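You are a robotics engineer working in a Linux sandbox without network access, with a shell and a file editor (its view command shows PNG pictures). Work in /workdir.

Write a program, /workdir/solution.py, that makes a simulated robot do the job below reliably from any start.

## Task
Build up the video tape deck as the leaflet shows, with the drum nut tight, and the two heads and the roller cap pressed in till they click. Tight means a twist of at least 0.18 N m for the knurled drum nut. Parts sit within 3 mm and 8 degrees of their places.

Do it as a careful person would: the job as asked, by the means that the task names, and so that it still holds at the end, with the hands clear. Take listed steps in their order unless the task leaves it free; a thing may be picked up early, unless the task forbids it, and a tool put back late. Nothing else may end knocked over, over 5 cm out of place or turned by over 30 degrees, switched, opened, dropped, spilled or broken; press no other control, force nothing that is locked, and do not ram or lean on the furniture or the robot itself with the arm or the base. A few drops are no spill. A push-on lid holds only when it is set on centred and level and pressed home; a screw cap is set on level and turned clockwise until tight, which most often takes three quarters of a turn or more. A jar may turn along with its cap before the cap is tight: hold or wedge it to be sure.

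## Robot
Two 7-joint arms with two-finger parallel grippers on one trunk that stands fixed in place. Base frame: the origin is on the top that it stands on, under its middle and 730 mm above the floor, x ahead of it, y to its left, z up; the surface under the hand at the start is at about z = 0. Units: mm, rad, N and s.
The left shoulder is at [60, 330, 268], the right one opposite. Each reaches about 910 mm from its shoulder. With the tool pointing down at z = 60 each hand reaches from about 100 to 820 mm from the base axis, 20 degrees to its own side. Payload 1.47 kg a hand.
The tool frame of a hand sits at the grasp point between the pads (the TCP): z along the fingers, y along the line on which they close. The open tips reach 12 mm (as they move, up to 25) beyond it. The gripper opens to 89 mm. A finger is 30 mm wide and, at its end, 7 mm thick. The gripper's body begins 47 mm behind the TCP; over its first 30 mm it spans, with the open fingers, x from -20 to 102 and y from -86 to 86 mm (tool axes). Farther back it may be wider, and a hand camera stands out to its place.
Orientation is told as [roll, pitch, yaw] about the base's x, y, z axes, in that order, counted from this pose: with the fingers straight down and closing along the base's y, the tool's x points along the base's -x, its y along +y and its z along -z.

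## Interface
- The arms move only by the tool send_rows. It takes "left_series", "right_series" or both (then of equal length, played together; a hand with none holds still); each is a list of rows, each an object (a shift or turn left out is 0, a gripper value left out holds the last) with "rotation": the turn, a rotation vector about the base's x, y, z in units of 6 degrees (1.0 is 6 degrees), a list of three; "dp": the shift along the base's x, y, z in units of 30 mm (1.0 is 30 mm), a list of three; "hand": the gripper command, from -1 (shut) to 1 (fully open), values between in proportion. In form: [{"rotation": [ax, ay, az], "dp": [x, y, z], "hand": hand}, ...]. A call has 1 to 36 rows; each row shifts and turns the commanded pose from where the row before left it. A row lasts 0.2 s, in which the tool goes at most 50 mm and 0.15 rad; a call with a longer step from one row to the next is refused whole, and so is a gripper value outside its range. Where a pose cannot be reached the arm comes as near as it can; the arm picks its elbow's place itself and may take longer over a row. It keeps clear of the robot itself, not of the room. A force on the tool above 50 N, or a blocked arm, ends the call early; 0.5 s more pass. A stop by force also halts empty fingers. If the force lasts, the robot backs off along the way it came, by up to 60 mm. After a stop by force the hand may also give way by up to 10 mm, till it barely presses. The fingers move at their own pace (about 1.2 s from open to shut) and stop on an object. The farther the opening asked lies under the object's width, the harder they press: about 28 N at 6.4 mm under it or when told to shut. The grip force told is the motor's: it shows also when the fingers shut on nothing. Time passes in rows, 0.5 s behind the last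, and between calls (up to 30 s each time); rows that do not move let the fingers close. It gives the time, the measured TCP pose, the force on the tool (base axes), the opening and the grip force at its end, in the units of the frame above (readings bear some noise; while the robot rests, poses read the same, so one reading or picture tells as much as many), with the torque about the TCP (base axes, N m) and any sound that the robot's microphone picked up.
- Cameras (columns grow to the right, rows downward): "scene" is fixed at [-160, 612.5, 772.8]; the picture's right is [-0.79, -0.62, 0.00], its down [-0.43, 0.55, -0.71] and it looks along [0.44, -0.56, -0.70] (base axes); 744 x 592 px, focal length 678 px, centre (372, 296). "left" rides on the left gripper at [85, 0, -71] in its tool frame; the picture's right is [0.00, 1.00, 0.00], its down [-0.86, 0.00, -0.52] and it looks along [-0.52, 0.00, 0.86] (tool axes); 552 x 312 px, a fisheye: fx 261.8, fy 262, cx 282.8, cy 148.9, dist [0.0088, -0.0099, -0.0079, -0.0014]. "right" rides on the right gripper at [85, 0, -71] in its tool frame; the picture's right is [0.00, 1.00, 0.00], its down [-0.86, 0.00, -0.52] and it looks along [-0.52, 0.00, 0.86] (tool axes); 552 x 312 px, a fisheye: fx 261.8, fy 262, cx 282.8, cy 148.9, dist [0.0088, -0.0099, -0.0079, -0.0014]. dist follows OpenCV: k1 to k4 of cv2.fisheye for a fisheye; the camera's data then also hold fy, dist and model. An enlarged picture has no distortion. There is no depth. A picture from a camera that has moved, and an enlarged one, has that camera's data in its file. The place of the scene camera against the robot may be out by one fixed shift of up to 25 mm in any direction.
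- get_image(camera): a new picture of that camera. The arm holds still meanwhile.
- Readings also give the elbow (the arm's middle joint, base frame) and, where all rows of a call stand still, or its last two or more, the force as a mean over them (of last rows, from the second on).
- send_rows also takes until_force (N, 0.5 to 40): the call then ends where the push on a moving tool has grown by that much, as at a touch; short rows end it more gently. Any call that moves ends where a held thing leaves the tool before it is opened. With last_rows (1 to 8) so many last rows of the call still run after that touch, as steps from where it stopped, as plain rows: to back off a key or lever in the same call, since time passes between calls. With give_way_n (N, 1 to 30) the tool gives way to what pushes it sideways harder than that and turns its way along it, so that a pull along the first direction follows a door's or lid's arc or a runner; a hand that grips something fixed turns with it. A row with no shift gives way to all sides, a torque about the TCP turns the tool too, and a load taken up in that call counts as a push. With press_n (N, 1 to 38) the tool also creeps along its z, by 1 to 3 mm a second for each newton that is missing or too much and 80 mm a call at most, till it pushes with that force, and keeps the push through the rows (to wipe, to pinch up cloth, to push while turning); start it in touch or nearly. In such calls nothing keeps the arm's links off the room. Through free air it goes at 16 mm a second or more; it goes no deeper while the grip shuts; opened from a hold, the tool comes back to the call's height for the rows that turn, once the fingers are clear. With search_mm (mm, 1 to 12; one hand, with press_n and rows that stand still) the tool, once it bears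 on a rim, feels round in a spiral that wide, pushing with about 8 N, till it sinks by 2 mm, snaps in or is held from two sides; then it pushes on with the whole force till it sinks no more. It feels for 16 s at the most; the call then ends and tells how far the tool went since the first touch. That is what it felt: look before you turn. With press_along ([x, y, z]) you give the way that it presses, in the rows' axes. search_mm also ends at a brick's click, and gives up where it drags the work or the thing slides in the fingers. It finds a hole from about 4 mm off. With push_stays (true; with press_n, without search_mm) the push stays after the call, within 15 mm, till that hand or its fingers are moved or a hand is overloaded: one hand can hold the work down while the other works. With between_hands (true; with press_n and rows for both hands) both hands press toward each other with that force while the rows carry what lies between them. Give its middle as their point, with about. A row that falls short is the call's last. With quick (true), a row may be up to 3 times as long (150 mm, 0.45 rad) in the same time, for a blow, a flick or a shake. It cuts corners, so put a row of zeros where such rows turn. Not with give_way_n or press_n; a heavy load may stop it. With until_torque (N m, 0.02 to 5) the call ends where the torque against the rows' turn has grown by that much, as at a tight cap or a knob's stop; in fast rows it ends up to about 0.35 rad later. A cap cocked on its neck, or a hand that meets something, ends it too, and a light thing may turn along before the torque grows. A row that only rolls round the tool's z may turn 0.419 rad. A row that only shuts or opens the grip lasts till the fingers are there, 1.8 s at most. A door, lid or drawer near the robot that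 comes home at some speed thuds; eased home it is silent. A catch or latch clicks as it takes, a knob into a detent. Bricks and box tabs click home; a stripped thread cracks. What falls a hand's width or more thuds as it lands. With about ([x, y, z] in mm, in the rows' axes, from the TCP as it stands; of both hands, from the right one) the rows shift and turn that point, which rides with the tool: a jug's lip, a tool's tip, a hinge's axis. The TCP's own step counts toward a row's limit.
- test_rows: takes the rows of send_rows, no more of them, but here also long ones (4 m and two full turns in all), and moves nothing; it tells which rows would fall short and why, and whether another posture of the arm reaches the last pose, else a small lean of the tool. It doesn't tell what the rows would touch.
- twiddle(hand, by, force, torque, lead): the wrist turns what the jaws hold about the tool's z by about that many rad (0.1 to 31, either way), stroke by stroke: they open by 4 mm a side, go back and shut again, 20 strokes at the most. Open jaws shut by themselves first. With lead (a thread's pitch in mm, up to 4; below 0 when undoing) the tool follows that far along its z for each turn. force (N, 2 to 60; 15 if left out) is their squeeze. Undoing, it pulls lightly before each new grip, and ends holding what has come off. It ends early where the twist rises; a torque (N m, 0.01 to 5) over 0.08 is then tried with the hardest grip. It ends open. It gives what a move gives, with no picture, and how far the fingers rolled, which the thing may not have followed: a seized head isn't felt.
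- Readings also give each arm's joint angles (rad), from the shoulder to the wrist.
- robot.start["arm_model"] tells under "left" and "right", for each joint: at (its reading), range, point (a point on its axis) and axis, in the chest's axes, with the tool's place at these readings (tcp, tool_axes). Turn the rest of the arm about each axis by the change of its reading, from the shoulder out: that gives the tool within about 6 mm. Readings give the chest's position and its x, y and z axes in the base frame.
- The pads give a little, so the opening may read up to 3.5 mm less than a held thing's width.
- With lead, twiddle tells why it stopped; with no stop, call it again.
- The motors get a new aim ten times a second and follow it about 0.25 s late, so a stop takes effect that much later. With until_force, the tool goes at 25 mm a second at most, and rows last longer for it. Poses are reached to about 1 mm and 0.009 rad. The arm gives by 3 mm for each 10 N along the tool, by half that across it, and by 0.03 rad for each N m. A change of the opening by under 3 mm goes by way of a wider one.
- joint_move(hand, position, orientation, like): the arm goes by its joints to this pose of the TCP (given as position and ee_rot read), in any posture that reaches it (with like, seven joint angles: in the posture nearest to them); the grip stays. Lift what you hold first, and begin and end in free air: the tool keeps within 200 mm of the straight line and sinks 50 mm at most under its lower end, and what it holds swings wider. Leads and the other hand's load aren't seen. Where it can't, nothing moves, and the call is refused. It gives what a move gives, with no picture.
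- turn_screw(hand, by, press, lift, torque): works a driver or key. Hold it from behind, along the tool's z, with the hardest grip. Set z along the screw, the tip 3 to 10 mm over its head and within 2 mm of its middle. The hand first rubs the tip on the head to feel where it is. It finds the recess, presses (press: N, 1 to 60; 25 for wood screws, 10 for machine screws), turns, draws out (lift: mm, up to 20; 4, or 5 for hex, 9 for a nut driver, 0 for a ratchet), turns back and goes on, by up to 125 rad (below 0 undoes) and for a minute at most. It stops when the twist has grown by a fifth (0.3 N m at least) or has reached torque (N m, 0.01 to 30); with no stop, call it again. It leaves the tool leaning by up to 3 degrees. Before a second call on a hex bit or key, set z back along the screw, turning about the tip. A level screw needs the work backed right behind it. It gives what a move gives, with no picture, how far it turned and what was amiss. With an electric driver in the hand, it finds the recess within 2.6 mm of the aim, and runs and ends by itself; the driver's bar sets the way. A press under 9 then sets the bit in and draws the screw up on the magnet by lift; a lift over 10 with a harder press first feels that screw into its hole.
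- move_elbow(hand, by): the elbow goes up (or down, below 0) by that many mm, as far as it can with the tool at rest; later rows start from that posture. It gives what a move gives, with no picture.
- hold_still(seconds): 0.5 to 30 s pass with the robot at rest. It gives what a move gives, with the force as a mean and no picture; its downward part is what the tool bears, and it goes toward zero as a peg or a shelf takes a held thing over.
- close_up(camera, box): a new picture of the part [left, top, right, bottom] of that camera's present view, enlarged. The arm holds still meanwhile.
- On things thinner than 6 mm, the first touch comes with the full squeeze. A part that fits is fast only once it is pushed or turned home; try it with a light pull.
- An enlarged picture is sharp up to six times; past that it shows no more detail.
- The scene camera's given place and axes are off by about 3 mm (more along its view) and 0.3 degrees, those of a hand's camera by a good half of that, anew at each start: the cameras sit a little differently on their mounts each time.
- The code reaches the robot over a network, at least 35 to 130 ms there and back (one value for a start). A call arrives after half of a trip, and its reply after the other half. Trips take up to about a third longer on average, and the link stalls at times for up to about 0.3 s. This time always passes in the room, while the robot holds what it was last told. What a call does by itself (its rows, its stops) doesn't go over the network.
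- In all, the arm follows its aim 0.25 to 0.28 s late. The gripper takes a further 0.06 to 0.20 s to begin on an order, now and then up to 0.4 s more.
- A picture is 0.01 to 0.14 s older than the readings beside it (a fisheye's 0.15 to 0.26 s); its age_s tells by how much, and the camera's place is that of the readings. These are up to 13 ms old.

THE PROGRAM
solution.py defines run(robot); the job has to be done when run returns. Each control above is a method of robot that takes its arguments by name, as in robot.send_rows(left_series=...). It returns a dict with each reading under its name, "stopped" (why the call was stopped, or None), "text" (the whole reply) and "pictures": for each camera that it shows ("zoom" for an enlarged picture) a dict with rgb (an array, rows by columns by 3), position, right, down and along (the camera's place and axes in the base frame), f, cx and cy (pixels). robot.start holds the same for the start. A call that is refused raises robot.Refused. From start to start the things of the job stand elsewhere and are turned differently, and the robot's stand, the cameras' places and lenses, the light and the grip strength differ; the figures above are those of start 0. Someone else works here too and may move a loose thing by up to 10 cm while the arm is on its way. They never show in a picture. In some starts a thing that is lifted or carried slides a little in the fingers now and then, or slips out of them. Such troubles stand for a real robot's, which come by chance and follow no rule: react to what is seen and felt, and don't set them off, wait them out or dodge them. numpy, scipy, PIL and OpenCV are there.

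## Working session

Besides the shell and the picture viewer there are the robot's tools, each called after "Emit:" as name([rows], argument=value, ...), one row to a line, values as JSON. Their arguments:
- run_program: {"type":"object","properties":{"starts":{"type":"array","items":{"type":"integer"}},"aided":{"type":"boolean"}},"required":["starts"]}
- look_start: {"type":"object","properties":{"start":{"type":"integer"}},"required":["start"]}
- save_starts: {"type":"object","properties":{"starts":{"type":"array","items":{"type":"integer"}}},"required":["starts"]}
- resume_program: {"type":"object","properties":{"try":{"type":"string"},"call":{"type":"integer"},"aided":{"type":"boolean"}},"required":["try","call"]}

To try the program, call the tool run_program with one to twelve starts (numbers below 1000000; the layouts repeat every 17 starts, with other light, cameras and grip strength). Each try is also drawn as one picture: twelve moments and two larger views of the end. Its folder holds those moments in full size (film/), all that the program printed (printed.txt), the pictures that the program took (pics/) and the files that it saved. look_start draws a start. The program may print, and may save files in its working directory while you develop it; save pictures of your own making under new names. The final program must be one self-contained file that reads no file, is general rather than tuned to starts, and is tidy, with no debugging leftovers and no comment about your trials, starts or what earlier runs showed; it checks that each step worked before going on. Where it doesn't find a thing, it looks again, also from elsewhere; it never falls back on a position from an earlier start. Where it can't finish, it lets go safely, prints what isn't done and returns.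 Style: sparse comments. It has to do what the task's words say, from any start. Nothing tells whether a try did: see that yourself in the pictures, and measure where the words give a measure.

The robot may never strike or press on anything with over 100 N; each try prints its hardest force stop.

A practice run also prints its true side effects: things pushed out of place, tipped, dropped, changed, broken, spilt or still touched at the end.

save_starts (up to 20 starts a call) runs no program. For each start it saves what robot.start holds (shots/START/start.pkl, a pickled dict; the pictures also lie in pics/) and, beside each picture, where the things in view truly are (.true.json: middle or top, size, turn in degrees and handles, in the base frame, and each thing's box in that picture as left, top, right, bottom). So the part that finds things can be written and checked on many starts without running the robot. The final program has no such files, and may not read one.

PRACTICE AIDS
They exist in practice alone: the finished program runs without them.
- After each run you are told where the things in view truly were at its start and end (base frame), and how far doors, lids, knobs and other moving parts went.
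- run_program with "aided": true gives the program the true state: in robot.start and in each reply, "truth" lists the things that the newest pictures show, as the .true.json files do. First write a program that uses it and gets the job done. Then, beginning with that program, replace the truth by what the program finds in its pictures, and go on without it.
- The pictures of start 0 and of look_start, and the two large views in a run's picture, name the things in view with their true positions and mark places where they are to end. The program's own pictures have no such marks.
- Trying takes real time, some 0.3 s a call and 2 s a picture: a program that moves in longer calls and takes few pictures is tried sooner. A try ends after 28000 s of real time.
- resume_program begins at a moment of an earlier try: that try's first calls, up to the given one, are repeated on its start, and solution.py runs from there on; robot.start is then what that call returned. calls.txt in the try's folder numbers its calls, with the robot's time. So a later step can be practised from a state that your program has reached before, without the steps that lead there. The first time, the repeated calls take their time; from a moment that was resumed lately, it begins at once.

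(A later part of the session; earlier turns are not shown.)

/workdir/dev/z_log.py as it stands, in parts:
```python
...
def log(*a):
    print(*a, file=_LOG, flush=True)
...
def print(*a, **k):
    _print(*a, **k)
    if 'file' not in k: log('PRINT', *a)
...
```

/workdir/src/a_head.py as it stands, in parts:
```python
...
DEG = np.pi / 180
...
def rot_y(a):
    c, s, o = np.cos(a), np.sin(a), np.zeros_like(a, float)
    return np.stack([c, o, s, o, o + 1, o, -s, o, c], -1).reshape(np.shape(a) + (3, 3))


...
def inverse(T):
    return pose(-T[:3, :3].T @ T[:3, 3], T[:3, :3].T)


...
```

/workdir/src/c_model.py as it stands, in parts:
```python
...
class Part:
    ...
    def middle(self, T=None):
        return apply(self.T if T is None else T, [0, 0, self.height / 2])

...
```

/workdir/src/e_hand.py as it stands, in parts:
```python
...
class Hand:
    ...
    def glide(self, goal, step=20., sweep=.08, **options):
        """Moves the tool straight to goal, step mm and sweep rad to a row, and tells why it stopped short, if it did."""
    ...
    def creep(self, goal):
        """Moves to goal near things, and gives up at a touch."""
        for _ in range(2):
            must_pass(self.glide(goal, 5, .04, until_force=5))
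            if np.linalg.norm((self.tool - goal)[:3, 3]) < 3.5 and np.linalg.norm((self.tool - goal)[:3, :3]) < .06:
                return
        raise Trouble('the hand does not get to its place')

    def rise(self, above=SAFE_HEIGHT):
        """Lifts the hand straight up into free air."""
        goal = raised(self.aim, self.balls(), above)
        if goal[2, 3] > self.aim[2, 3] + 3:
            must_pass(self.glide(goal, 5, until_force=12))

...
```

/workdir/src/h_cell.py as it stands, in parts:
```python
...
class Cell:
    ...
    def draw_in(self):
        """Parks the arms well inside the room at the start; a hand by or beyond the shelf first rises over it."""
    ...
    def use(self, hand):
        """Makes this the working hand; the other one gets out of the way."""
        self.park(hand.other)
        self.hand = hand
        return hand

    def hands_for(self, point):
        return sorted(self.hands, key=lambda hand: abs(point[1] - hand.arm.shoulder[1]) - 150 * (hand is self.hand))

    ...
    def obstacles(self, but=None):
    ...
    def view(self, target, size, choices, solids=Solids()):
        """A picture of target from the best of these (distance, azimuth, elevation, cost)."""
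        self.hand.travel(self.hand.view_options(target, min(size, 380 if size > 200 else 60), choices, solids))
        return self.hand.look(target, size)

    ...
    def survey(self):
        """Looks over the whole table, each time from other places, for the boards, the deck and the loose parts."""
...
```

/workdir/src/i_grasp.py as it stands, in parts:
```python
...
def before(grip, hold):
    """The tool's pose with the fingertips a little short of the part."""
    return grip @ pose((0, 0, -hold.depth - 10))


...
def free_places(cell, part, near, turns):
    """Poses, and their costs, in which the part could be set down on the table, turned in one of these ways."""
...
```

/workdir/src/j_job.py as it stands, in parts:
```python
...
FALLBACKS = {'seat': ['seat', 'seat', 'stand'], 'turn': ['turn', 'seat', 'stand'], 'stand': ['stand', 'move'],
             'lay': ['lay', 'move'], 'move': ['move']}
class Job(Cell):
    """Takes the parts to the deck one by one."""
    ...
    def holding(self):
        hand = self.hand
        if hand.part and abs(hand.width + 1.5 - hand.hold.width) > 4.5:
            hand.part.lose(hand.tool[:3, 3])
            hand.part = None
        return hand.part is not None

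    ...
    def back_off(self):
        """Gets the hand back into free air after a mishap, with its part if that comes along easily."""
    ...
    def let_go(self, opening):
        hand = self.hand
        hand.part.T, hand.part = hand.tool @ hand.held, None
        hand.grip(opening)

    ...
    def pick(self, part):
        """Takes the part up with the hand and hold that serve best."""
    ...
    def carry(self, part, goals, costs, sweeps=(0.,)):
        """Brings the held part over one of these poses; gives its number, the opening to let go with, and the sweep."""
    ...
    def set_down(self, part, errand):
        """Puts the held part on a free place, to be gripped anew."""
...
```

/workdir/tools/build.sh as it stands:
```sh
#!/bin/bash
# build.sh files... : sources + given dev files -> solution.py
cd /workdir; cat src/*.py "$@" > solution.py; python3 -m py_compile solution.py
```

```bash
cd /workdir; cat src/b_shape.py
```

```text
# ---------------------------------------------------------------- shapes and pictures

CAMERA_ON_TOOL = pose([85, 0, -71], np.array([[0, -.856, -.517], [1, 0, 0], [0, -.517, .856]]))
COLOURS = {  # log ratios to the mat: warmth, spread; greenness, its rise with warmth, spread; brightness, spread
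    'mat': (0, .05, 0, .04, .02, -.15, .45), 'wood': (.76, .055, .06, .14, .02, 0, .45),
    'plate': (.57, .06, .1, .41, .014, .3, .35), 'brass': (1.2, .2, .26, .28, .028, 0, .6),
    'yellow': (1.62, .2, .5, .45, .022, 0, .35), 'amber': (1.65, .25, .07, .05, .035, -.1, .45),
    'orange': (1.48, .28, -.17, .08, .03, -.25, .45), 'red': (1.05, .24, -.32, -.23, .06, -.2, .6),
    'green': (.18, .1, .46, -1.5, .13, -.2, .5), 'blue': (-.52, .17, -.05, -.11, .03, -.35, .4),
    'black': (.38, .08, .01, .04, .03, -.95, .28), 'grey': (.31, .045, .02, .17, .018, .05, .32),
    'ivory': (.45, .08, .05, .14, .018, .3, .36), 'steel': (.36, .05, .02, .18, .02, .35, .35),
    'mirror': (.38, .07, .02, .1, .02, .25, .5)}
SHINY = 'plate', 'brass', 'amber', 'steel', 'mirror'


def tip_reach(width):
    """How far the fingertips reach beyond the TCP at this opening."""
    return np.interp(width, [0, 20, 40, 60, 75, 89], [25, 25, 23.5, 20.5, 17, 12])


def circle(radius, count):
    a = (np.arange(count) + .5) * 2 * np.pi / count
    return radius * np.stack([np.cos(a), np.sin(a), 0 * a], 1)


class Shape:
    """A thing made of upright cylinders (x, y, r, z0, z1, colour), blocks (low, high, colour) and drawn lines."""

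    def __init__(self, rounds=(), blocks=(), gap=1.5, bevel=0.):
        self.rounds = np.array([r[:5] for r in rounds], float).reshape(-1, 5)
        self.blocks = np.array([b[:2] for b in blocks], float).reshape(-1, 2, 3)
        self.colours = np.array([r[5] for r in rounds] + [b[2] for b in blocks])
        self.gap, self.bevel = gap, bevel
        edges = []
        for x, y, r, z0, z1 in self.rounds:
            ring = circle(1, max(12, int(2 * np.pi * r / gap)))
            for z in (z0, z1) if z1 - z0 > .9 else (z1 if z1 > 0 else z0,):
                edges.append((ring * r + [x, y, z], np.cross(UP, ring), 0 * ring))
        for low, high in self.blocks:
            solid = (high - low).min() > .9
            for k in np.flatnonzero(high - low > .9):
                along, count = np.eye(3)[k], int((high - low)[k] / gap) + 1
                for corner in np.array([c for c in np.ndindex(2, 2, 2) if not c[k] and not (c * (high - low < .9)).any()]):
                    steps = np.linspace(.5 + solid * bevel, (high - low)[k] - .5 - solid * bevel, count)[:, None]
                    outward = solid * (2 * corner - 1) * (1 - along)
                    edges.append((np.where(corner, high, low) + steps * along, along + 0 * steps, outward + 0 * steps))
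        self.points, self.tangents, self.outward = (np.vstack(e) for e in zip(*edges))

    def cast(self, eye, rays):
        """For each ray from eye: the multiple of it at which it meets the shape, and which piece it meets."""
        rays = np.where(abs(rays) < 1e-9, 1e-9, rays)[:, None]
        x, y, r, z0, z1 = self.rounds.T
        a = rays[..., 0] ** 2 + rays[..., 1] ** 2
        b = (rays[..., 0] * (x - eye[0]) + rays[..., 1] * (y - eye[1])) / a
        square = b * b - ((x - eye[0]) ** 2 + (y - eye[1]) ** 2 - r * r) / a
        root = np.where(square > 0, np.sqrt(abs(square)), -1)
        t0, t1 = (z0 - eye[2]) / rays[..., 2], (z1 - eye[2]) / rays[..., 2]
        s0, s1 = (self.blocks[:, 0] - eye) / rays, (self.blocks[:, 1] - eye) / rays
        enter = np.c_[np.maximum(b - root, np.minimum(t0, t1)), np.minimum(s0, s1).max(-1)]
        leave = np.c_[np.minimum(b + root, np.maximum(t0, t1)), np.maximum(s0, s1).min(-1)]
        enter[(leave < enter) | (enter < 0)] = np.inf
        return enter.min(1), enter.argmin(1)

    def hides(self, eye, points):
        rays = points - eye
        return self.cast(eye, rays)[0] < 1 - .35 / np.linalg.norm(rays, axis=1)

    def edges(self, eye):
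        """Points and directions of the edges and outlines that show from eye."""
        points, tangents = [self.points], [self.tangents]
        for x, y, r, z0, z1 in self.rounds:
            away = np.hypot(eye[0] - x, eye[1] - y)
            count = int((z1 - z0) * away / np.hypot(away, eye[2] - z0) / self.gap + .3)
            if away > r and count:
                for a in np.arctan2(eye[1] - y, eye[0] - x) + np.array([-1, 1]) * np.arccos(r / away):
                    z = z0 + (z1 - z0) * (np.arange(count) + .5) / count
                    points.append(np.c_[0 * z + x + (r + .01) * np.cos(a), 0 * z + y + (r + .01) * np.sin(a), z])
                    tangents.append(np.tile(UP, (count, 1)))
        points, tangents = np.vstack(points), np.vstack(tangents)
        aside = np.cross(tangents, unit(points - eye))
        shown = ~self.hides(eye, points) & (np.linalg.norm(aside, axis=1) > .3)
        if self.bevel:
            facing = (unit(aside) * self.outward).sum(1, keepdims=True)
            crest = np.where(abs(facing) > 1, unit(aside) * np.sign(facing), unit(self.outward))
            points = points + self.bevel * (crest - self.outward)
        return points[shown], tangents[shown]


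def finger_shape(width):
    tip, half = tip_reach(width), width / 2
    blocks = []
    for s in (-1, 1):
        for inner, outer, wide, z0, z1 in ((-.5, 9, 16.5, tip - 12, tip + 1.5), (-.5, 16, 17, tip - 62, tip - 8)):
            y0, y1 = sorted((s * (half + inner), s * (half + outer)))
            blocks.append(((-wide, y0, z0), (wide, y1, z1), 'black'))
    return Shape(blocks=blocks + [((-24, -half - 45, -110), (24, half + 45, tip - 50), 'black')], gap=1e3)


def behind_balls(eye, points, centres, radii):
    rays, centres = points - eye, centres - eye
    length = np.linalg.norm(rays, axis=1, keepdims=True)
    along = np.clip(rays @ centres.T / length, 0, length)
    return ((centres ** 2).sum(1) - 2 * along * (rays @ centres.T / length) + along ** 2 < radii ** 2).any(1)


class View:
    """An enlarged picture of a hand's camera."""

    def __init__(self, picture, tool, width, mount, arms, mat):
        self.rgb = np.asarray(picture['rgb'])
        self.f, self.centre = picture['f'], np.array([picture['cx'], picture['cy']]) - .5
        self.tool, self.T = tool, tool @ CAMERA_ON_TOOL @ mount
        self.covers, self.arms = [(finger_shape(width), tool)], arms
        self.tone = cv2.GaussianBlur(np.log(self.rgb.astype(np.float32) + 25), (0, 0), .9)
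        self.mat, self.maps = mat, {}

    @property
    def eye(self):
        return self.T[:3, 3]

    def project(self, points):
        v = (points - self.eye) @ self.T[:3, :3]
        return self.centre + self.f * v[..., :2] / np.maximum(v[..., 2:], 1e-3)

    def rays(self, pixels):
        v = (pixels - self.centre) / self.f
        return np.concatenate([v, np.ones_like(v[..., :1])], -1) @ self.T[:3, :3].T

    def on_level(self, pixels, z):
        rays = self.rays(np.asarray(pixels, float))
        return self.eye + rays * (z - self.eye[2]) / np.minimum(rays[..., 2:], -1e-3)

    def pixel_size(self, point):
        return max((point - self.eye) @ self.T[:3, 2], 1) / self.f

    def shows(self, points, border=3):
        pixels = self.project(points)
        shown = ((pixels > border) & (pixels < np.array(self.rgb.shape[1::-1]) - 1 - border)).all(-1)
        shown[shown] = ~behind_balls(self.eye, points[shown], *self.arms)
        for shape, T in self.covers:
            back = inverse(T)
            shown[shown] = ~shape.hides(apply(back, self.eye), apply(back, points[shown]))
        return shown

    def clear(self):
        """1 where the table shows, 0 behind the robot and at the picture's border."""
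        if 'clear' not in self.maps:
            high, wide = self.rgb.shape[:2]
            shown = self.shows(self.on_level(np.dstack(np.mgrid[1.5:high:4, 1.5:wide:4][::-1]), 10))
            self.maps['clear'] = cv2.resize(shown.astype(np.float32), (wide, high))
        return self.maps['clear']

    def likeness(self, colour):
        """How well each pixel answers to a named colour, from 0 to 1."""
        smooth = cv2.GaussianBlur(self.rgb.astype(np.float32), (0, 0), .8)
        r, g, b = cv2.split(np.log((smooth + 8) / np.float32(self.mat + 8)))
        warm, warm_by, green, rise, green_by, bright, bright_by = COLOURS[colour]
        away = (((r - b - warm) / warm_by) ** 2 + ((g - (r + b) / 2 - green - rise * (r - b - warm)) / green_by) ** 2
                + (((r + g + b) / 3 - bright) / bright_by) ** 2) / 8
        glare = np.clip((smooth[..., 0] - 215) / 40, 0, .8) * (colour in SHINY)
        return np.maximum(1 / (1 + away * away * away), glare)

    def ground(self):
        if 'ground' not in self.maps:
            self.maps['ground'] = np.maximum(self.likeness('mat'), self.likeness('wood'))
        return self.maps['ground']

    def odds(self, colour):
        """From -1 to 1: how much each pixel speaks for a thing of this colour rather than the ground."""
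        if colour not in self.maps:
            for old in [name for name in self.maps if name in COLOURS][:-2]:
                del self.maps[old]
            odds = (1.3 * self.likeness(colour) - .3) * (1 - self.ground()) - self.ground()
            self.maps[colour] = np.maximum(odds, -.1 if colour in ('steel', 'mirror') else -1) * self.clear()
        return self.maps[colour]

    def grain(self):
        """Strength and doubled angle of the edges at a scale of about a millimetre."""
        if 'grain' not in self.maps:
            scale = max(.6 / self.pixel_size(self.on_level(np.array(self.rgb.shape[1::-1]) / 2, 0)), .7)
            smooth = cv2.GaussianBlur(self.tone, (0, 0), scale) * scale
            x, y = np.gradient(smooth, axis=(1, 0))
            weight = self.clear() / ((x * x + y * y).sum(2) + .004)
            self.maps['grain'] = np.dstack([(x * x - y * y).sum(2) * weight, 2 * (x * y).sum(2) * weight])
        return self.maps['grain']

    def edges(self, shape, T):
        """The shape's edge points and their directions, in its own axes, that this picture shows."""
        points, tangents = shape.edges(apply(inverse(T), self.eye))
        shown = self.shows(apply(T, points))
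        return points[shown], tangents[shown]

    def profiles(self, points, tangents, steps):
        """Each edge's normal in the picture, and the contrast found at these steps (pixels) along it."""
        pixels = self.project(points)
        along = unit(self.project(points + .1 * tangents) - pixels)
        normals = along[:, ::-1] * [1, -1]
        at = pixels[:, None] + steps[:, None] * normals[:, None]
        across = sample(self.tone, at + normals[:, None]) - sample(self.tone, at - normals[:, None])
        beside = sample(self.tone, at + along[:, None]) - sample(self.tone, at - along[:, None])
        return normals, np.maximum(np.sqrt((across ** 2).mean(-1)) - 1.2 * np.sqrt((beside ** 2).mean(-1)), 0)

    def nearest_edges(self, points, tangents, reach):
        """Normals, offsets (pixels) and weights of the picture's edges that best answer to these."""
        step = max(.5, reach / 10)
        steps = np.arange(-int(2 * reach / step) - 2, int(2 * reach / step) + 3) * step
        normals, contrast = self.profiles(points, tangents, steps)
        before, here, after = contrast[:, :-2], contrast[:, 1:-1], contrast[:, 2:]
        offsets = steps[1:-1] + step * .5 * (after - before) / np.maximum(2 * here - before - after, 1e-6)
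        worth = (here >= before) & (here > after)
        worth = worth * here ** 2 / (here ** 2 + .07 ** 2) * np.exp(-.5 * np.minimum((offsets / reach) ** 2, 50))
        best = np.arange(len(points)), worth.argmax(1)
        return normals, np.where(worth[best] > 0, offsets[best], 0), worth[best]

    def pull(self, points, normals):
        """How each point's offset along its normal changes as the point shifts."""
        v = (points - self.eye) @ self.T[:3, :3]
        return np.c_[normals, -(normals * v[:, :2]).sum(1) / v[:, 2]] * (self.f / v[:, 2:]) @ self.T[:3, :3].T


def sample(image, pixels):
    grid = np.ascontiguousarray(pixels, np.float32)
    return cv2.remap(image, grid, None, cv2.INTER_LINEAR, borderMode=cv2.BORDER_REPLICATE)


def nudge(T, step):
    return pose(T[:3, 3] + step[:3], turn(step[3:6]) @ T[:3, :3])


def edge_equations(shape, T, view, edges, reach):
    """Weighted rows that tie a small motion of the shape to the edges in the picture."""
    points, tangents = apply(T, edges[0]), edges[1] @ T[:3, :3].T
    size = view.pixel_size(T[:3, 3])
    normals, offsets, worth = view.nearest_edges(points, tangents, max(reach / size, 1.))
    pull = view.pull(points, normals)
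    weights = np.sqrt(worth) * size / np.hypot(.6 * reach + .3, 2 * size)
    return np.c_[pull, np.cross(points - T[:3, 3], pull)] * weights[:, None], offsets * weights, points


def fit(shape, T, views, slack, reaches=(2.5, 2, 1.5, 1.1, .8, .6, .45, .3, .3), axes=np.eye(3)):
    """The pose near T at which the shape's edges lie on those in the views; slack holds it to T along axes."""
    start, both = T, np.kron(np.eye(2), axes.T) / np.array(slack, float)[:, None]
    for count, reach in enumerate(reaches):
        if count % 3 == 0:
            edges = [view.edges(shape, T) for view in views]
        rows, sides = [both], [both @ np.r_[start[:3, 3] - T[:3, 3], turn_vector(start[:3, :3] @ T[:3, :3].T)]]
        for view, shown in zip(views, edges):
            if len(shown[0]):
                a, b, _ = edge_equations(shape, T, view, shown, reach)
                rows.append(a)
                sides.append(b)
        a = np.vstack(rows)
        T = nudge(T, np.linalg.solve(a.T @ a, a.T @ np.concatenate(sides)))
    return T


def edge_support(shape, T, view):
    """The share of the shape's edges that the picture bears out, and how many it could show."""
    points, tangents = view.edges(shape, T)
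    if len(points) < 8:
        return 0., len(points)
    reach = max(.4 / view.pixel_size(T[:3, 3]), 1.)
    return view.nearest_edges(apply(T, points), tangents @ T[:3, :3].T, reach)[2].mean(), len(points)
```

```bash
cd /workdir; cp -r src src_v23; cat > dev/z_flip.py <<'EOF'

_errands, _goals = errands, goals_for
FLIP = {'on': False}
def errands(part):
    return [('flip', 0)] if FLIP['on'] else _errands(part)
def goals_for(cell, part, errand):
    if errand != 'flip': return _goals(cell, part, errand)
    poses, costs = free_places(cell, part, part.middle(), [rot_y(s * 125 * DEG) for s in (-1, 1)])
    poses[:, 2, 3] += 22
    return poses, costs
FALLBACKS['flip'] = ['flip']
def flip_all(self, which):
    for part in self.parts:
        if part.two_ended or not which(part): continue
        for attempt in range(2):
            try:
                FLIP['on'] = True; self.play = 1.
                self.pick(part)
                goals, costs = goals_for(self, part, 'flip')
                k, opening, _ = self.carry(part, goals, costs)
                self.hand.glide(goals[k] @ inverse(self.hand.held), 5, .04, until_force=4)
                self.let_go(opening + 6)
                self.hand.creep(before(self.hand.aim, self.hand.hold)); self.hand.rise()
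                log('FLIPPED', part.name, part.middle())
                break
            except (Trouble, self.robot.Refused) as t:
                print('flip', part.name, t); self.back_off()
                if self.holding(): self.set_down(part, 'back')
        FLIP['on'] = False
def look_all(self):
    for part in self.parts:
        if part.two_ended or part.T is None: continue
        p = part.middle(); p[2] = 15
        try:
            self.use(self.hands_for(p)[0]); views = []
            for heights in ((230, 88, 0), (260, 76, .6), (300, 64, 1.5)), ((220, 52, 0), (250, 60, .5), (300, 50, .8), (300, 70, 2)):
                choices = [(d, a * DEG, e * DEG, cost) for d, e, cost in heights for a in range(0, 360, 20)]
                self.robot.note = 'under ' + part.name
                self.view(p, 110, choices, self.obstacles(part))
        except Trouble as t: print(t)
_build = Job.build
def build(self):
    self.draw_in(); self.survey()
    flip_all(self, lambda part: True)
    look_all(self)
Job.build = build
EOF
tools/build.sh dev/z_log.py dev/z_flip.py
```

```text
(no output)
```

Emit:
run_program(starts=[135,210,229,284], aided=true)

```text
start 135: the program ran to its end; ended at 7 s after 1 calls; force stops 0; side effects: none; picture: runs/029_start135/film.png
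truly, at the start (base frame, mm): video tape deck middle [376.0, -24.0, 42.0], turned 3.0 degrees; large white gear middle [512.0, -468.0, 10.0], turned -44.0 degrees; small blue gear middle [521.0, -370.0, 16.0], turned -142.0 degrees; grey reel table middle [165.0, -158.0, 13.0], turned 13.0 degrees; black reel table middle [487.0, -280.0, 22.0], turned -101.0 degrees; orange clutch wheel middle [219.0, -352.0, 19.0], turned 37.0 degrees; dull lower drum middle [448.0, 313.0, 18.0], turned -112.0 degrees; green-topped head drum middle [322.0, 187.0, 17.0], turned -58.0 degrees; white guide roller middle [251.0, 305.0, 22.0], turned -103.0 degrees; white guide roller middle [184.0, 79.0, 13.0], turned 127.0 degrees; rubber pinch roller middle [507.0, -227.0, 20.0], turned 121.0 degrees; knurled drum nut middle [463.0, 394.0, 11.0], turned 114.0 degrees; red erase head middle [306.0, 258.0, 24.0], turned 25.0 degrees; silver sound head middle [509.0, 163.0, 15.0], turned 94.0 degrees; yellow roller cap middle [190.0, -457.0, 6.0], turned 161.0 degrees; bench multimeter range knob middle [300.0, 644.0, 203.0], turned to 0.0 degrees (shut 0.0, open 120.0)
truly, at the end (base frame, mm): video tape deck middle [376.0, -24.0, 42.0], turned 3.0 degrees; large white gear middle [512.0, -468.0, 10.0], turned -44.0 degrees; small blue gear middle [521.0, -370.0, 16.0], turned -142.0 degrees; grey reel table middle [165.0, -158.0, 13.0], turned 13.0 degrees; black reel table middle [487.0, -280.0, 22.0], turned -101.0 degrees; orange clutch wheel middle [219.0, -352.0, 19.0], turned 37.0 degrees; dull lower drum middle [448.0, 313.0, 18.0], turned -112.0 degrees; green-topped head drum middle [322.0, 187.0, 17.0], turned -58.0 degrees; white guide roller middle [251.0, 305.0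, 22.0], turned -103.0 degrees; white guide roller middle [184.0, 79.0, 13.0], turned 127.0 degrees; rubber pinch roller middle [507.0, -227.0, 20.0], turned 121.0 degrees; knurled drum nut middle [463.0, 394.0, 11.0], turned 114.0 degrees; red erase head middle [306.0, 258.0, 24.0], turned 25.0 degrees; silver sound head middle [509.0, 163.0, 15.0], turned 94.0 degrees; yellow roller cap middle [190.0, -457.0, 6.0], turned 161.0 degrees; parts carton middle [343.0, 563.0, 343.0], turned 170.0 degrees
truly, parts that move: bench multimeter range knob turns from 0 (shut) to 120 (open) degrees: 0 at the start, 0 to 0 on the way, 0 at the end
~~~~~~^^
  File "solution.py", line 1282, in draw_in
    (centres,), radii, _ = hand.arm.balls(hand.q, hand.balls())
                           ~~~~~~~~~~~~~~^^^^^^^^^^^^^^^^^^^^^^
  File "solution.py", line 634, in balls
    R, t = self.frames(q)
           ~~~~~~~~~~~^^^
  File "solution.py", line 567, in frames
    R[6] = R[6] @ FLIP
           ~~~~~^~~~~~
ValueError: matmul: Input operand 1 does not have enough dimensions (has 0, gufunc core with signature (n?,k),(k,m?)->(n?,m?) requires 1)

1 calls 0 pics 8 s real, 7 s sim, 1 cpu, 102 MB

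start 210: the program ran to its end; ended at 6 s after 1 calls; force stops 0; side effects: none; picture: runs/029_start210/film.png
truly, at the start (base frame, mm): video tape deck middle [403.0, 4.0, 42.0], turned -91.0 degrees; large white gear middle [456.0, -241.0, 19.0], turned -53.0 degrees; small blue gear middle [253.0, -213.0, 17.0], turned 143.0 degrees; grey reel table middle [186.0, -150.0, 13.0], turned -84.0 degrees; black reel table middle [242.0, -413.0, 22.0], turned 53.0 degrees; orange clutch wheel middle [176.0, 17.0, 10.0], turned -105.0 degrees; dull lower drum middle [426.0, 225.0, 18.0], turned 154.0 degrees; green-topped head drum middle [317.0, 324.0, 17.0], turned -149.0 degrees; white guide roller middle [487.0, 217.0, 22.0], turned 90.0 degrees; white guide roller middle [185.0, 161.0, 13.0], turned -36.0 degrees; rubber pinch roller middle [269.0, -309.0, 20.0], turned -67.0 degrees; knurled drum nut middle [183.0, 215.0, 7.0], turned 158.0 degrees; red erase head middle [202.0, 313.0, 7.0], turned -113.0 degrees; silver sound head middle [259.0, 152.0, 15.0], turned -151.0 degrees; yellow roller cap middle [471.0, -407.0, 15.0], turned 69.0 degrees; bench multimeter range knob middle [300.0, 644.0, 203.0], turned to 0.0 degrees (shut 0.0, open 120.0)
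truly, at the end (base frame, mm): video tape deck middle [403.0, 4.0, 42.0], turned -91.0 degrees; large white gear middle [456.0, -241.0, 19.0], turned -53.0 degrees; small blue gear middle [253.0, -213.0, 17.0], turned 143.0 degrees; grey reel table middle [186.0, -150.0, 13.0], turned -84.0 degrees; black reel table middle [242.0, -413.0, 22.0], turned 53.0 degrees; orange clutch wheel middle [176.0, 17.0, 10.0], turned -105.0 degrees; dull lower drum middle [426.0, 225.0, 18.0], turned 154.0 degrees; green-topped head drum middle [317.0, 324.0, 17.0], turned -149.0 degrees; white guide roller middle [487.0, 217.0, 22.0], turned 90.0 degrees; white guide roller middle [185.0, 161.0, 13.0], turned -36.0 degrees; rubber pinch roller middle [269.0, -309.0, 20.0], turned -67.0 degrees; knurled drum nut middle [183.0, 215.0, 7.0], turned 158.0 degrees; red erase head middle [202.0, 313.0, 7.0], turned -113.0 degrees; silver sound head middle [259.0, 152.0, 15.0], turned -151.0 degrees; yellow roller cap middle [471.0, -407.0, 15.0], turned 69.0 degrees; parts carton middle [343.0, 563.0, 343.0], turned 170.0 degrees
truly, parts that move: bench multimeter range knob turns from 0 (shut) to 120 (open) degrees: 0 at the start, 0 to 0 on the way, 0 at the end
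~~~~~~^^
  File "solution.py", line 1282, in draw_in
    (centres,), radii, _ = hand.arm.balls(hand.q, hand.balls())
                           ~~~~~~~~~~~~~~^^^^^^^^^^^^^^^^^^^^^^
  File "solution.py", line 634, in balls
    R, t = self.frames(q)
           ~~~~~~~~~~~^^^
  File "solution.py", line 567, in frames
    R[6] = R[6] @ FLIP
           ~~~~~^~~~~~
ValueError: matmul: Input operand 1 does not have enough dimensions (has 0, gufunc core with signature (n?,k),(k,m?)->(n?,m?) requires 1)

1 calls 0 pics 6 s real, 6 s sim, 1 cpu, 102 MB

start 229: the program ran to its end; ended at 7 s after 1 calls; force stops 0; side effects: none; picture: runs/029_start229/film.png
truly, at the start (base frame, mm): video tape deck middle [296.0, -12.0, 42.0], turned -10.0 degrees; large white gear middle [569.0, -476.0, 10.0], turned -117.0 degrees; small blue gear middle [464.0, -306.0, 19.0], turned 124.0 degrees; grey reel table middle [357.0, -483.0, 18.0], turned -145.0 degrees; black reel table middle [358.0, -341.0, 22.0], turned -38.0 degrees; orange clutch wheel middle [320.0, -231.0, 15.0], turned -105.0 degrees; dull lower drum middle [358.0, 316.0, 18.0], turned 3.0 degrees; green-topped head drum middle [522.0, 245.0, 17.0], turned 105.0 degrees; white guide roller middle [333.0, 244.0, 22.0], turned 112.0 degrees; white guide roller middle [545.0, 379.0, 13.0], turned -4.0 degrees; rubber pinch roller middle [463.0, -183.0, 11.0], turned 13.0 degrees; knurled drum nut middle [215.0, 283.0, 7.0], turned -88.0 degrees; red erase head middle [252.0, 151.0, 24.0], turned -11.0 degrees; silver sound head middle [361.0, 395.0, 15.0], turned 43.0 degrees; yellow roller cap middle [170.0, -449.0, 6.0], turned -22.0 degrees; hot air station power switch middle [423.0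, 598.0, 200.0], turned to -0.0 degrees (shut 0.0, open 44.0)
truly, at the end (base frame, mm): video tape deck middle [296.0, -12.0, 42.0], turned -10.0 degrees; large white gear middle [569.0, -476.0, 10.0], turned -117.0 degrees; small blue gear middle [464.0, -306.0, 19.0], turned 124.0 degrees; grey reel table middle [357.0, -483.0, 18.0], turned -145.0 degrees; black reel table middle [358.0, -341.0, 22.0], turned -38.0 degrees; orange clutch wheel middle [320.0, -231.0, 15.0], turned -105.0 degrees; dull lower drum middle [358.0, 316.0, 18.0], turned 3.0 degrees; green-topped head drum middle [522.0, 245.0, 17.0], turned 105.0 degrees; white guide roller middle [333.0, 244.0, 22.0], turned 112.0 degrees; white guide roller middle [545.0, 379.0, 13.0], turned -4.0 degrees; rubber pinch roller middle [463.0, -183.0, 11.0], turned 13.0 degrees; knurled drum nut middle [215.0, 283.0, 7.0], turned -88.0 degrees; red erase head middle [252.0, 151.0, 24.0], turned -11.0 degrees; silver sound head middle [361.0, 395.0, 15.0], turned 43.0 degrees; yellow roller cap middle [170.0, -449.0, 6.0], turned -22.0 degrees; parts carton middle [343.0, 513.0, 343.0], turned 170.0 degrees
truly, parts that move: hot air station power switch turns from 0 (shut) to 44 (open) degrees: -0 at the start, -0 to -0 on the way, -0 at the end
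~~~~~~^^
  File "solution.py", line 1282, in draw_in
    (centres,), radii, _ = hand.arm.balls(hand.q, hand.balls())
                           ~~~~~~~~~~~~~~^^^^^^^^^^^^^^^^^^^^^^
  File "solution.py", line 634, in balls
    R, t = self.frames(q)
           ~~~~~~~~~~~^^^
  File "solution.py", line 567, in frames
    R[6] = R[6] @ FLIP
           ~~~~~^~~~~~
ValueError: matmul: Input operand 1 does not have enough dimensions (has 0, gufunc core with signature (n?,k),(k,m?)->(n?,m?) requires 1)

1 calls 0 pics 7 s real, 7 s sim, 1 cpu, 102 MB

start 284: the program ran to its end; ended at 8 s after 1 calls; force stops 0; side effects: none; picture: runs/029_start284/film.png
truly, at the start (base frame, mm): video tape deck middle [380.0, 11.0, 42.0], turned -92.0 degrees; large white gear middle [438.0, -313.0, 19.0], turned 36.0 degrees; small blue gear middle [297.0, -411.0, 19.0], turned 173.0 degrees; grey reel table middle [225.0, -372.0, 22.0], turned 142.0 degrees; black reel table middle [187.0, -55.0, 13.0], turned 46.0 degrees; orange clutch wheel middle [476.0, -218.0, 16.0], turned 44.0 degrees; dull lower drum middle [295.0, 323.0, 18.0], turned 12.0 degrees; green-topped head drum middle [441.0, 204.0, 17.0], turned -114.0 degrees; white guide roller middle [513.0, 419.0, 13.0], turned 30.0 degrees; white guide roller middle [532.0, 255.0, 13.0], turned -70.0 degrees; rubber pinch roller middle [203.0, -240.0, 10.0], turned -97.0 degrees; knurled drum nut middle [360.0, 448.0, 7.0], turned 107.0 degrees; red erase head middle [236.0, 296.0, 24.0], turned 104.0 degrees; silver sound head middle [237.0, 169.0, 9.0], turned 136.0 degrees; yellow roller cap middle [354.0, -414.0, 15.0], turned 2.0 degrees; bench multimeter range knob middle [300.0, 644.0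, 203.0], turned to 0.0 degrees (shut 0.0, open 120.0)
truly, at the end (base frame, mm): video tape deck middle [380.0, 11.0, 42.0], turned -92.0 degrees; large white gear middle [438.0, -313.0, 19.0], turned 36.0 degrees; small blue gear middle [297.0, -411.0, 19.0], turned 173.0 degrees; grey reel table middle [225.0, -372.0, 22.0], turned 142.0 degrees; black reel table middle [187.0, -55.0, 13.0], turned 46.0 degrees; orange clutch wheel middle [476.0, -218.0, 16.0], turned 44.0 degrees; dull lower drum middle [295.0, 323.0, 18.0], turned 12.0 degrees; green-topped head drum middle [441.0, 204.0, 17.0], turned -114.0 degrees; white guide roller middle [513.0, 419.0, 13.0], turned 30.0 degrees; white guide roller middle [532.0, 255.0, 13.0], turned -70.0 degrees; rubber pinch roller middle [203.0, -240.0, 10.0], turned -97.0 degrees; knurled drum nut middle [360.0, 448.0, 7.0], turned 107.0 degrees; red erase head middle [236.0, 296.0, 24.0], turned 104.0 degrees; silver sound head middle [237.0, 169.0, 9.0], turned 136.0 degrees; yellow roller cap middle [354.0, -414.0, 15.0], turned 2.0 degrees; parts carton middle [343.0, 563.0, 343.0], turned 170.0 degrees
truly, parts that move: bench multimeter range knob turns from 0 (shut) to 120 (open) degrees: 0 at the start, 0 to 0 on the way, 0 at the end
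~~~~~~^^
  File "solution.py", line 1282, in draw_in
    (centres,), radii, _ = hand.arm.balls(hand.q, hand.balls())
                           ~~~~~~~~~~~~~~^^^^^^^^^^^^^^^^^^^^^^
  File "solution.py", line 634, in balls
    R, t = self.frames(q)
           ~~~~~~~~~~~^^^
  File "solution.py", line 567, in frames
    R[6] = R[6] @ FLIP
           ~~~~~^~~~~~
ValueError: matmul: Input operand 1 does not have enough dimensions (has 0, gufunc core with signature (n?,k),(k,m?)->(n?,m?) requires 1)

1 calls 0 pics 8 s real, 8 s sim, 1 cpu, 102 MB
```

```bash
cd /workdir; sed -i 's/FLIP\b/FLIPPING/g' dev/z_flip.py; grep -n FLIP dev/z_flip.py; tools/build.sh dev/z_log.py dev/z_flip.py; grep -n "_errands\|_goals\b\|_build\b\|look_all\|flip_all" src/*.py
```

```text
3:FLIPPING = {'on': False}
5:    return [('flip', 0)] if FLIPPING['on'] else _errands(part)
17:                FLIPPING['on'] = True; self.play = 1.
24:                log('FLIPPED', part.name, part.middle())
29:        FLIPPING['on'] = False
```

Emit:
run_program(starts=[135,210,229,284], aided=true)

```text
start 135: the program ran to its end; ended at 761 s after 322 calls; force stops 0; side effects: none; picture: runs/030_start135/film.png
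truly, at the start (base frame, mm): video tape deck middle [376.0, -24.0, 42.0], turned 3.0 degrees; large white gear middle [512.0, -468.0, 10.0], turned -44.0 degrees; small blue gear middle [521.0, -370.0, 16.0], turned -142.0 degrees; grey reel table middle [165.0, -158.0, 13.0], turned 13.0 degrees; black reel table middle [487.0, -280.0, 22.0], turned -101.0 degrees; orange clutch wheel middle [219.0, -352.0, 19.0], turned 37.0 degrees; dull lower drum middle [448.0, 313.0, 18.0], turned -112.0 degrees; green-topped head drum middle [322.0, 187.0, 17.0], turned -58.0 degrees; white guide roller middle [251.0, 305.0, 22.0], turned -103.0 degrees; white guide roller middle [184.0, 79.0, 13.0], turned 127.0 degrees; rubber pinch roller middle [507.0, -227.0, 20.0], turned 121.0 degrees; knurled drum nut middle [463.0, 394.0, 11.0], turned 114.0 degrees; red erase head middle [306.0, 258.0, 24.0], turned 25.0 degrees; silver sound head middle [509.0, 163.0, 15.0], turned 94.0 degrees; yellow roller cap middle [190.0, -457.0, 6.0], turned 161.0 degrees; bench multimeter range knob middle [300.0, 644.0, 203.0], turned to 0.0 degrees (shut 0.0, open 120.0)
truly, at the end (base frame, mm): video tape deck middle [376.0, -24.0, 42.0], turned 3.0 degrees; large white gear middle [512.0, -468.0, 10.0], turned -44.0 degrees; small blue gear middle [363.0, -338.0, 21.0], turned -30.0 degrees; grey reel table middle [165.0, -158.0, 13.0], turned 13.0 degrees; black reel table middle [487.0, -280.0, 22.0], turned -101.0 degrees; orange clutch wheel middle [219.0, -353.0, 19.0], turned 32.0 degrees; dull lower drum middle [448.0, 313.0, 18.0], turned -112.0 degrees; green-topped head drum middle [277.0, 223.0, 17.0], turned 130.0 degrees; white guide roller middle [251.0, 305.0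, 22.0], turned -103.0 degrees; white guide roller middle [184.0, 79.0, 13.0], turned 127.0 degrees; rubber pinch roller middle [507.0, -227.0, 20.0], turned 121.0 degrees; knurled drum nut middle [383.0, 326.0, 16.0], turned 174.0 degrees; red erase head middle [372.0, 263.0, 16.0], turned -18.0 degrees; silver sound head middle [509.0, 163.0, 15.0], turned 94.0 degrees; yellow roller cap middle [190.0, -457.0, 6.0], turned 161.0 degrees; parts carton middle [343.0, 563.0, 343.0], turned 170.0 degrees
truly, parts that move: bench multimeter range knob turns from 0 (shut) to 120 (open) degrees: 0 at the start, 0 to 0 on the way, 0 at the end
flip sound head there is no way to grip it
flip sound head there is no way to grip it
flip erase head stopped in row 20 (right hand): the held thing left the tool
flip lower drum there is no way to grip it
flip lower drum there is no way to grip it
flip roller cap there is no way to grip it
flip roller cap there is no way to grip it
flip large gear there is no way to grip it
flip large gear there is no way to grip it
flip clutch wheel stopped (right hand): the arm was blocked (forearm on something outside)
flip clutch wheel stopped (right hand): the arm was blocked
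stopped (right hand): the arm was blocked
not done: sound head, erase head, lower drum, head drum, drum nut, pinch roller, roller cap, guide roller, guide roller, small gear, large gear, clutch wheel, black reel, grey reel
322 calls 57 pics 897 s real, 761 s sim, 216 cpu, 368 MB

start 210: the program ran to its end; ended at 857 s after 344 calls; force stops 0; side effects: none; picture: runs/030_start210/film.png
truly, at the start (base frame, mm): video tape deck middle [403.0, 4.0, 42.0], turned -91.0 degrees; large white gear middle [456.0, -241.0, 19.0], turned -53.0 degrees; small blue gear middle [253.0, -213.0, 17.0], turned 143.0 degrees; grey reel table middle [186.0, -150.0, 13.0], turned -84.0 degrees; black reel table middle [242.0, -413.0, 22.0], turned 53.0 degrees; orange clutch wheel middle [176.0, 17.0, 10.0], turned -105.0 degrees; dull lower drum middle [426.0, 225.0, 18.0], turned 154.0 degrees; green-topped head drum middle [317.0, 324.0, 17.0], turned -149.0 degrees; white guide roller middle [487.0, 217.0, 22.0], turned 90.0 degrees; white guide roller middle [185.0, 161.0, 13.0], turned -36.0 degrees; rubber pinch roller middle [269.0, -309.0, 20.0], turned -67.0 degrees; knurled drum nut middle [183.0, 215.0, 7.0], turned 158.0 degrees; red erase head middle [202.0, 313.0, 7.0], turned -113.0 degrees; silver sound head middle [259.0, 152.0, 15.0], turned -151.0 degrees; yellow roller cap middle [471.0, -407.0, 15.0], turned 69.0 degrees; bench multimeter range knob middle [300.0, 644.0, 203.0], turned to 0.0 degrees (shut 0.0, open 120.0)
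truly, at the end (base frame, mm): video tape deck middle [403.0, 4.0, 42.0], turned -91.0 degrees; large white gear middle [456.0, -241.0, 19.0], turned -53.0 degrees; small blue gear middle [375.0, -260.0, 21.0], turned -177.0 degrees; grey reel table middle [186.0, -150.0, 13.0], turned -84.0 degrees; black reel table middle [242.0, -413.0, 22.0], turned 53.0 degrees; orange clutch wheel middle [176.0, 17.0, 10.0], turned -105.0 degrees; dull lower drum middle [426.0, 225.0, 18.0], turned 154.0 degrees; green-topped head drum middle [317.0, 324.0, 17.0], turned -149.0 degrees; white guide roller middle [487.0, 217.0, 22.0], turned 90.0 degrees; white guide roller middle [185.0, 161.0, 13.0], turned -36.0 degrees; rubber pinch roller middle [269.0, -309.0, 20.0], turned -67.0 degrees; knurled drum nut middle [183.0, 215.0, 7.0], turned 158.0 degrees; red erase head middle [350.0, 286.0, 24.0], turned 86.0 degrees; silver sound head middle [259.0, 152.0, 15.0], turned -151.0 degrees; yellow roller cap middle [471.0, -407.0, 15.0], turned 69.0 degrees; parts carton middle [343.0, 563.0, 343.0], turned 170.0 degrees
truly, parts that move: bench multimeter range knob turns from 0 (shut) to 120 (open) degrees: 0 at the start, 0 to 0 on the way, 0 at the end
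flip sound head there is no way to grip it
flip sound head there is no way to grip it
flip erase head stopped (left hand): the arm was blocked
flip lower drum there is no way to grip it
flip lower drum there is no way to grip it
flip head drum there is no way to grip it
flip head drum there is no way to grip it
flip drum nut there is no way to grip it
flip drum nut there is no way to grip it
flip roller cap there is no way to grip it
flip roller cap there is no way to grip it
flip large gear there is no way to grip it
flip large gear there is no way to grip it
flip clutch wheel there is no way to grip it
flip clutch wheel there is no way to grip it
flip black reel there is no way to grip it
flip black reel there is no way to grip it
flip grey reel there is no way to grip it
flip grey reel there is no way to grip it
not done: sound head, erase head, lower drum, head drum, drum nut, pinch roller, roller cap, guide roller, guide roller, small gear, large gear, clutch wheel, black reel, grey reel
344 calls 82 pics 1057 s real, 857 s sim, 348 cpu, 358 MB

start 229: the program ran to its end; ended at 829 s after 328 calls; force stops 0; side effects: none; picture: runs/030_start229/film.png
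truly, at the start (base frame, mm): video tape deck middle [296.0, -12.0, 42.0], turned -10.0 degrees; large white gear middle [569.0, -476.0, 10.0], turned -117.0 degrees; small blue gear middle [464.0, -306.0, 19.0], turned 124.0 degrees; grey reel table middle [357.0, -483.0, 18.0], turned -145.0 degrees; black reel table middle [358.0, -341.0, 22.0], turned -38.0 degrees; orange clutch wheel middle [320.0, -231.0, 15.0], turned -105.0 degrees; dull lower drum middle [358.0, 316.0, 18.0], turned 3.0 degrees; green-topped head drum middle [522.0, 245.0, 17.0], turned 105.0 degrees; white guide roller middle [333.0, 244.0, 22.0], turned 112.0 degrees; white guide roller middle [545.0, 379.0, 13.0], turned -4.0 degrees; rubber pinch roller middle [463.0, -183.0, 11.0], turned 13.0 degrees; knurled drum nut middle [215.0, 283.0, 7.0], turned -88.0 degrees; red erase head middle [252.0, 151.0, 24.0], turned -11.0 degrees; silver sound head middle [361.0, 395.0, 15.0], turned 43.0 degrees; yellow roller cap middle [170.0, -449.0, 6.0], turned -22.0 degrees; hot air station power switch middle [423.0, 598.0, 200.0], turned to -0.0 degrees (shut 0.0, open 44.0)
truly, at the end (base frame, mm): video tape deck middle [296.0, -12.0, 42.0], turned -10.0 degrees; large white gear middle [569.0, -476.0, 10.0], turned -117.0 degrees; small blue gear middle [464.0, -306.0, 19.0], turned 124.0 degrees; grey reel table middle [357.0, -483.0, 18.0], turned -145.0 degrees; black reel table middle [396.0, -346.0, 22.0], turned 171.0 degrees; orange clutch wheel middle [318.0, -275.0, 21.0], turned 129.0 degrees; dull lower drum middle [358.0, 316.0, 18.0], turned 3.0 degrees; green-topped head drum middle [522.0, 245.0, 17.0], turned 105.0 degrees; white guide roller middle [333.0,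 244.0, 22.0], turned 112.0 degrees; white guide roller middle [545.0, 379.0, 13.0], turned -4.0 degrees; rubber pinch roller middle [463.0, -183.0, 11.0], turned 13.0 degrees; knurled drum nut middle [215.0, 283.0, 7.0], turned -88.0 degrees; red erase head middle [252.0, 151.0, 24.0], turned -11.0 degrees; silver sound head middle [361.0, 395.0, 15.0], turned 43.0 degrees; yellow roller cap middle [170.0, -449.0, 6.0], turned -22.0 degrees; parts carton middle [343.0, 513.0, 343.0], turned 170.0 degrees
truly, parts that move: hot air station power switch turns from 0 (shut) to 44 (open) degrees: -0 at the start, -0 to -0 on the way, -0 at the end
flip sound head there is no way to grip it
flip sound head there is no way to grip it
flip erase head there is no way to grip it
flip erase head there is no way to grip it
flip lower drum there is no way to grip it
flip lower drum there is no way to grip it
flip head drum there is no way to grip it
flip head drum there is no way to grip it
flip drum nut there is no way to grip it
flip drum nut there is no way to grip it
flip roller cap there is no way to grip it
flip roller cap there is no way to grip it
flip small gear there is no way to grip it
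flip small gear there is no way to grip it
flip large gear there is no way to grip it
flip large gear there is no way to grip it
flip grey reel there is no way to grip it
flip grey reel there is no way to grip it
not done: sound head, erase head, lower drum, head drum, drum nut, pinch roller, roller cap, guide roller, guide roller, small gear, large gear, clutch wheel, black reel, grey reel
327 calls 80 pics 1018 s real, 829 s sim, 338 cpu, 358 MB

start 284: the program ran to its end; ended at 826 s after 327 calls; force stops 0; side effects: none; picture: runs/030_start284/film.png
truly, at the start (base frame, mm): video tape deck middle [380.0, 11.0, 42.0], turned -92.0 degrees; large white gear middle [438.0, -313.0, 19.0], turned 36.0 degrees; small blue gear middle [297.0, -411.0, 19.0], turned 173.0 degrees; grey reel table middle [225.0, -372.0, 22.0], turned 142.0 degrees; black reel table middle [187.0, -55.0, 13.0], turned 46.0 degrees; orange clutch wheel middle [476.0, -218.0, 16.0], turned 44.0 degrees; dull lower drum middle [295.0, 323.0, 18.0], turned 12.0 degrees; green-topped head drum middle [441.0, 204.0, 17.0], turned -114.0 degrees; white guide roller middle [513.0, 419.0, 13.0], turned 30.0 degrees; white guide roller middle [532.0, 255.0, 13.0], turned -70.0 degrees; rubber pinch roller middle [203.0, -240.0, 10.0], turned -97.0 degrees; knurled drum nut middle [360.0, 448.0, 7.0], turned 107.0 degrees; red erase head middle [236.0, 296.0, 24.0], turned 104.0 degrees; silver sound head middle [237.0, 169.0, 9.0], turned 136.0 degrees; yellow roller cap middle [354.0, -414.0, 15.0], turned 2.0 degrees; bench multimeter range knob middle [300.0, 644.0, 203.0], turned to 0.0 degrees (shut 0.0, open 120.0)
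truly, at the end (base frame, mm): video tape deck middle [380.0, 11.0, 42.0], turned -92.0 degrees; large white gear middle [411.0, -289.0, 19.0], turned 40.0 degrees; small blue gear middle [297.0, -411.0, 19.0], turned 173.0 degrees; grey reel table middle [225.0, -372.0, 22.0], turned 142.0 degrees; black reel table middle [187.0, -55.0, 13.0], turned 46.0 degrees; orange clutch wheel middle [332.0, -358.0, 19.0], turned -19.0 degrees; dull lower drum middle [295.0, 323.0, 18.0], turned 12.0 degrees; green-topped head drum middle [441.0, 204.0, 17.0], turned -114.0 degrees; white guide roller middle [513.0, 419.0, 13.0], turned 30.0 degrees; white guide roller middle [532.0, 255.0, 13.0], turned -70.0 degrees; rubber pinch roller middle [203.0, -240.0, 10.0], turned -97.0 degrees; knurled drum nut middle [360.0, 448.0, 7.0], turned 107.0 degrees; red erase head middle [236.0, 296.0, 24.0], turned 104.0 degrees; silver sound head middle [237.0, 169.0, 9.0], turned 136.0 degrees; yellow roller cap middle [354.0, -414.0, 15.0], turned 2.0 degrees; parts carton middle [343.0, 563.0, 343.0], turned 170.0 degrees
truly, parts that move: bench multimeter range knob turns from 0 (shut) to 120 (open) degrees: 0 at the start, 0 to 0 on the way, 0 at the end
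flip sound head there is no way to grip it
flip sound head there is no way to grip it
flip erase head there is no way to grip it
flip erase head there is no way to grip it
flip lower drum there is no way to grip it
flip lower drum there is no way to grip it
flip head drum there is no way to grip it
flip head drum there is no way to grip it
flip drum nut there is no way to grip it
flip drum nut there is no way to grip it
flip roller cap there is no way to grip it
flip roller cap there is no way to grip it
flip small gear there is no way to grip it
flip small gear there is no way to grip it
flip black reel there is no way to grip it
flip black reel there is no way to grip it
flip grey reel there is no way to grip it
flip grey reel there is no way to grip it
not done: sound head, erase head, lower drum, head drum, drum nut, pinch roller, roller cap, guide roller, guide roller, small gear, large gear, clutch wheel, black reel, grey reel
327 calls 80 pics 1026 s real, 826 s sim, 336 cpu, 368 MB
```

```bash
cd /workdir; grep -n "PRINT\|FLIPPED" runs/030_start135/log.txt | cut -c1-150; grep -n "blocked" runs/030_start*/log.txt | cut -c1-330
```

```text
63:PRINT flip sound head there is no way to grip it
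80:PRINT flip sound head there is no way to grip it
103:PRINT flip erase head stopped in row 20 (right hand): the held thing left the tool
139:FLIPPED erase head [369.95 259.95  45.29]
156:PRINT flip lower drum there is no way to grip it
170:PRINT flip lower drum there is no way to grip it
201:FLIPPED head drum [290.54 239.92  58.82]
227:FLIPPED drum nut [370.23 320.22  45.24]
241:PRINT flip roller cap there is no way to grip it
255:PRINT flip roller cap there is no way to grip it
283:FLIPPED small gear [ 350.02 -340.69   42.95]
296:PRINT flip large gear there is no way to grip it
310:PRINT flip large gear there is no way to grip it
337:PRINT flip clutch wheel stopped (right hand): the arm was blocked (forearm on something outside)
381:PRINT flip clutch wheel stopped (right hand): the arm was blocked
387:PRINT stopped (right hand): the arm was blocked
401:PRINT not done: sound head, erase head, lower drum, head drum, drum nut, pinch roller, roller cap, guide roller, guide roller, small gear, large g
402:PRINT 322 calls 57 pics 897 s real, 761 s sim, 216 cpu, 368 MB
runs/030_start135/log.txt:336:  #277 662s joint_move hand=right position=[384.68, -254.57, 219.37] -> [315.5, -235.3, 163.4] F[-0.1, 0.5, -1.4] M[0.01, 0.01, 0.0] w14.0 g27 the right forearm leant on something, up to 66 N | stops so far: 1 | stopped (right hand): the arm was blocked (forearm on something outside); the commanded 
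runs/030_start135/log.txt:337:PRINT flip clutch wheel stopped (right hand): the arm was blocked (forearm on something outside)
runs/030_start135/log.txt:380:  #309 736s joint_move hand=right position=[384.32, -255.2, 149.37] -> [354.7, -249.8, 189.1] F[-0.2, 0.0, 0.2] M[-0.04, -0.04, 0.05] w14.0 g28 the right forearm leant on something, up to 103 N | stops so far: 2 | stopped (right hand): the arm was blocked; the commanded pose is now the measured one
runs/030_start135/log.txt:381:PRINT flip clutch wheel stopped (right hand): the arm was blocked
runs/030_start135/log.txt:386:  #312 741s joint_move hand=right position=[215.93, -333.6, 147.15] -> [286.4, -256.3, 178.4] F[-0.4, 1.0, -0.1] M[-0.04, -0.01, 0.02] w14.0 g28 the right forearm leant on something, up to 47 N | stops so far: 3 | stopped (right hand): the arm was blocked; the commanded pose is now the measured one
runs/030_start135/log.txt:387:PRINT stopped (right hand): the arm was blocked
runs/030_start210/log.txt:91:  #86 238s joint_move hand=left position=[489.99, 323.45, 568.13] -> [479.0, 388.5, 708.0] F[-0.6, -0.1, -0.4] M[0.01, 0.01, 0.01] w32.1 g0 the left upper arm leant on something, up to 29 N | stops so far: 1 | stopped (left hand): the arm was blocked; the commanded pose is now the measured one
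runs/030_start210/log.txt:92:PRINT flip erase head stopped (left hand): the arm was blocked
```

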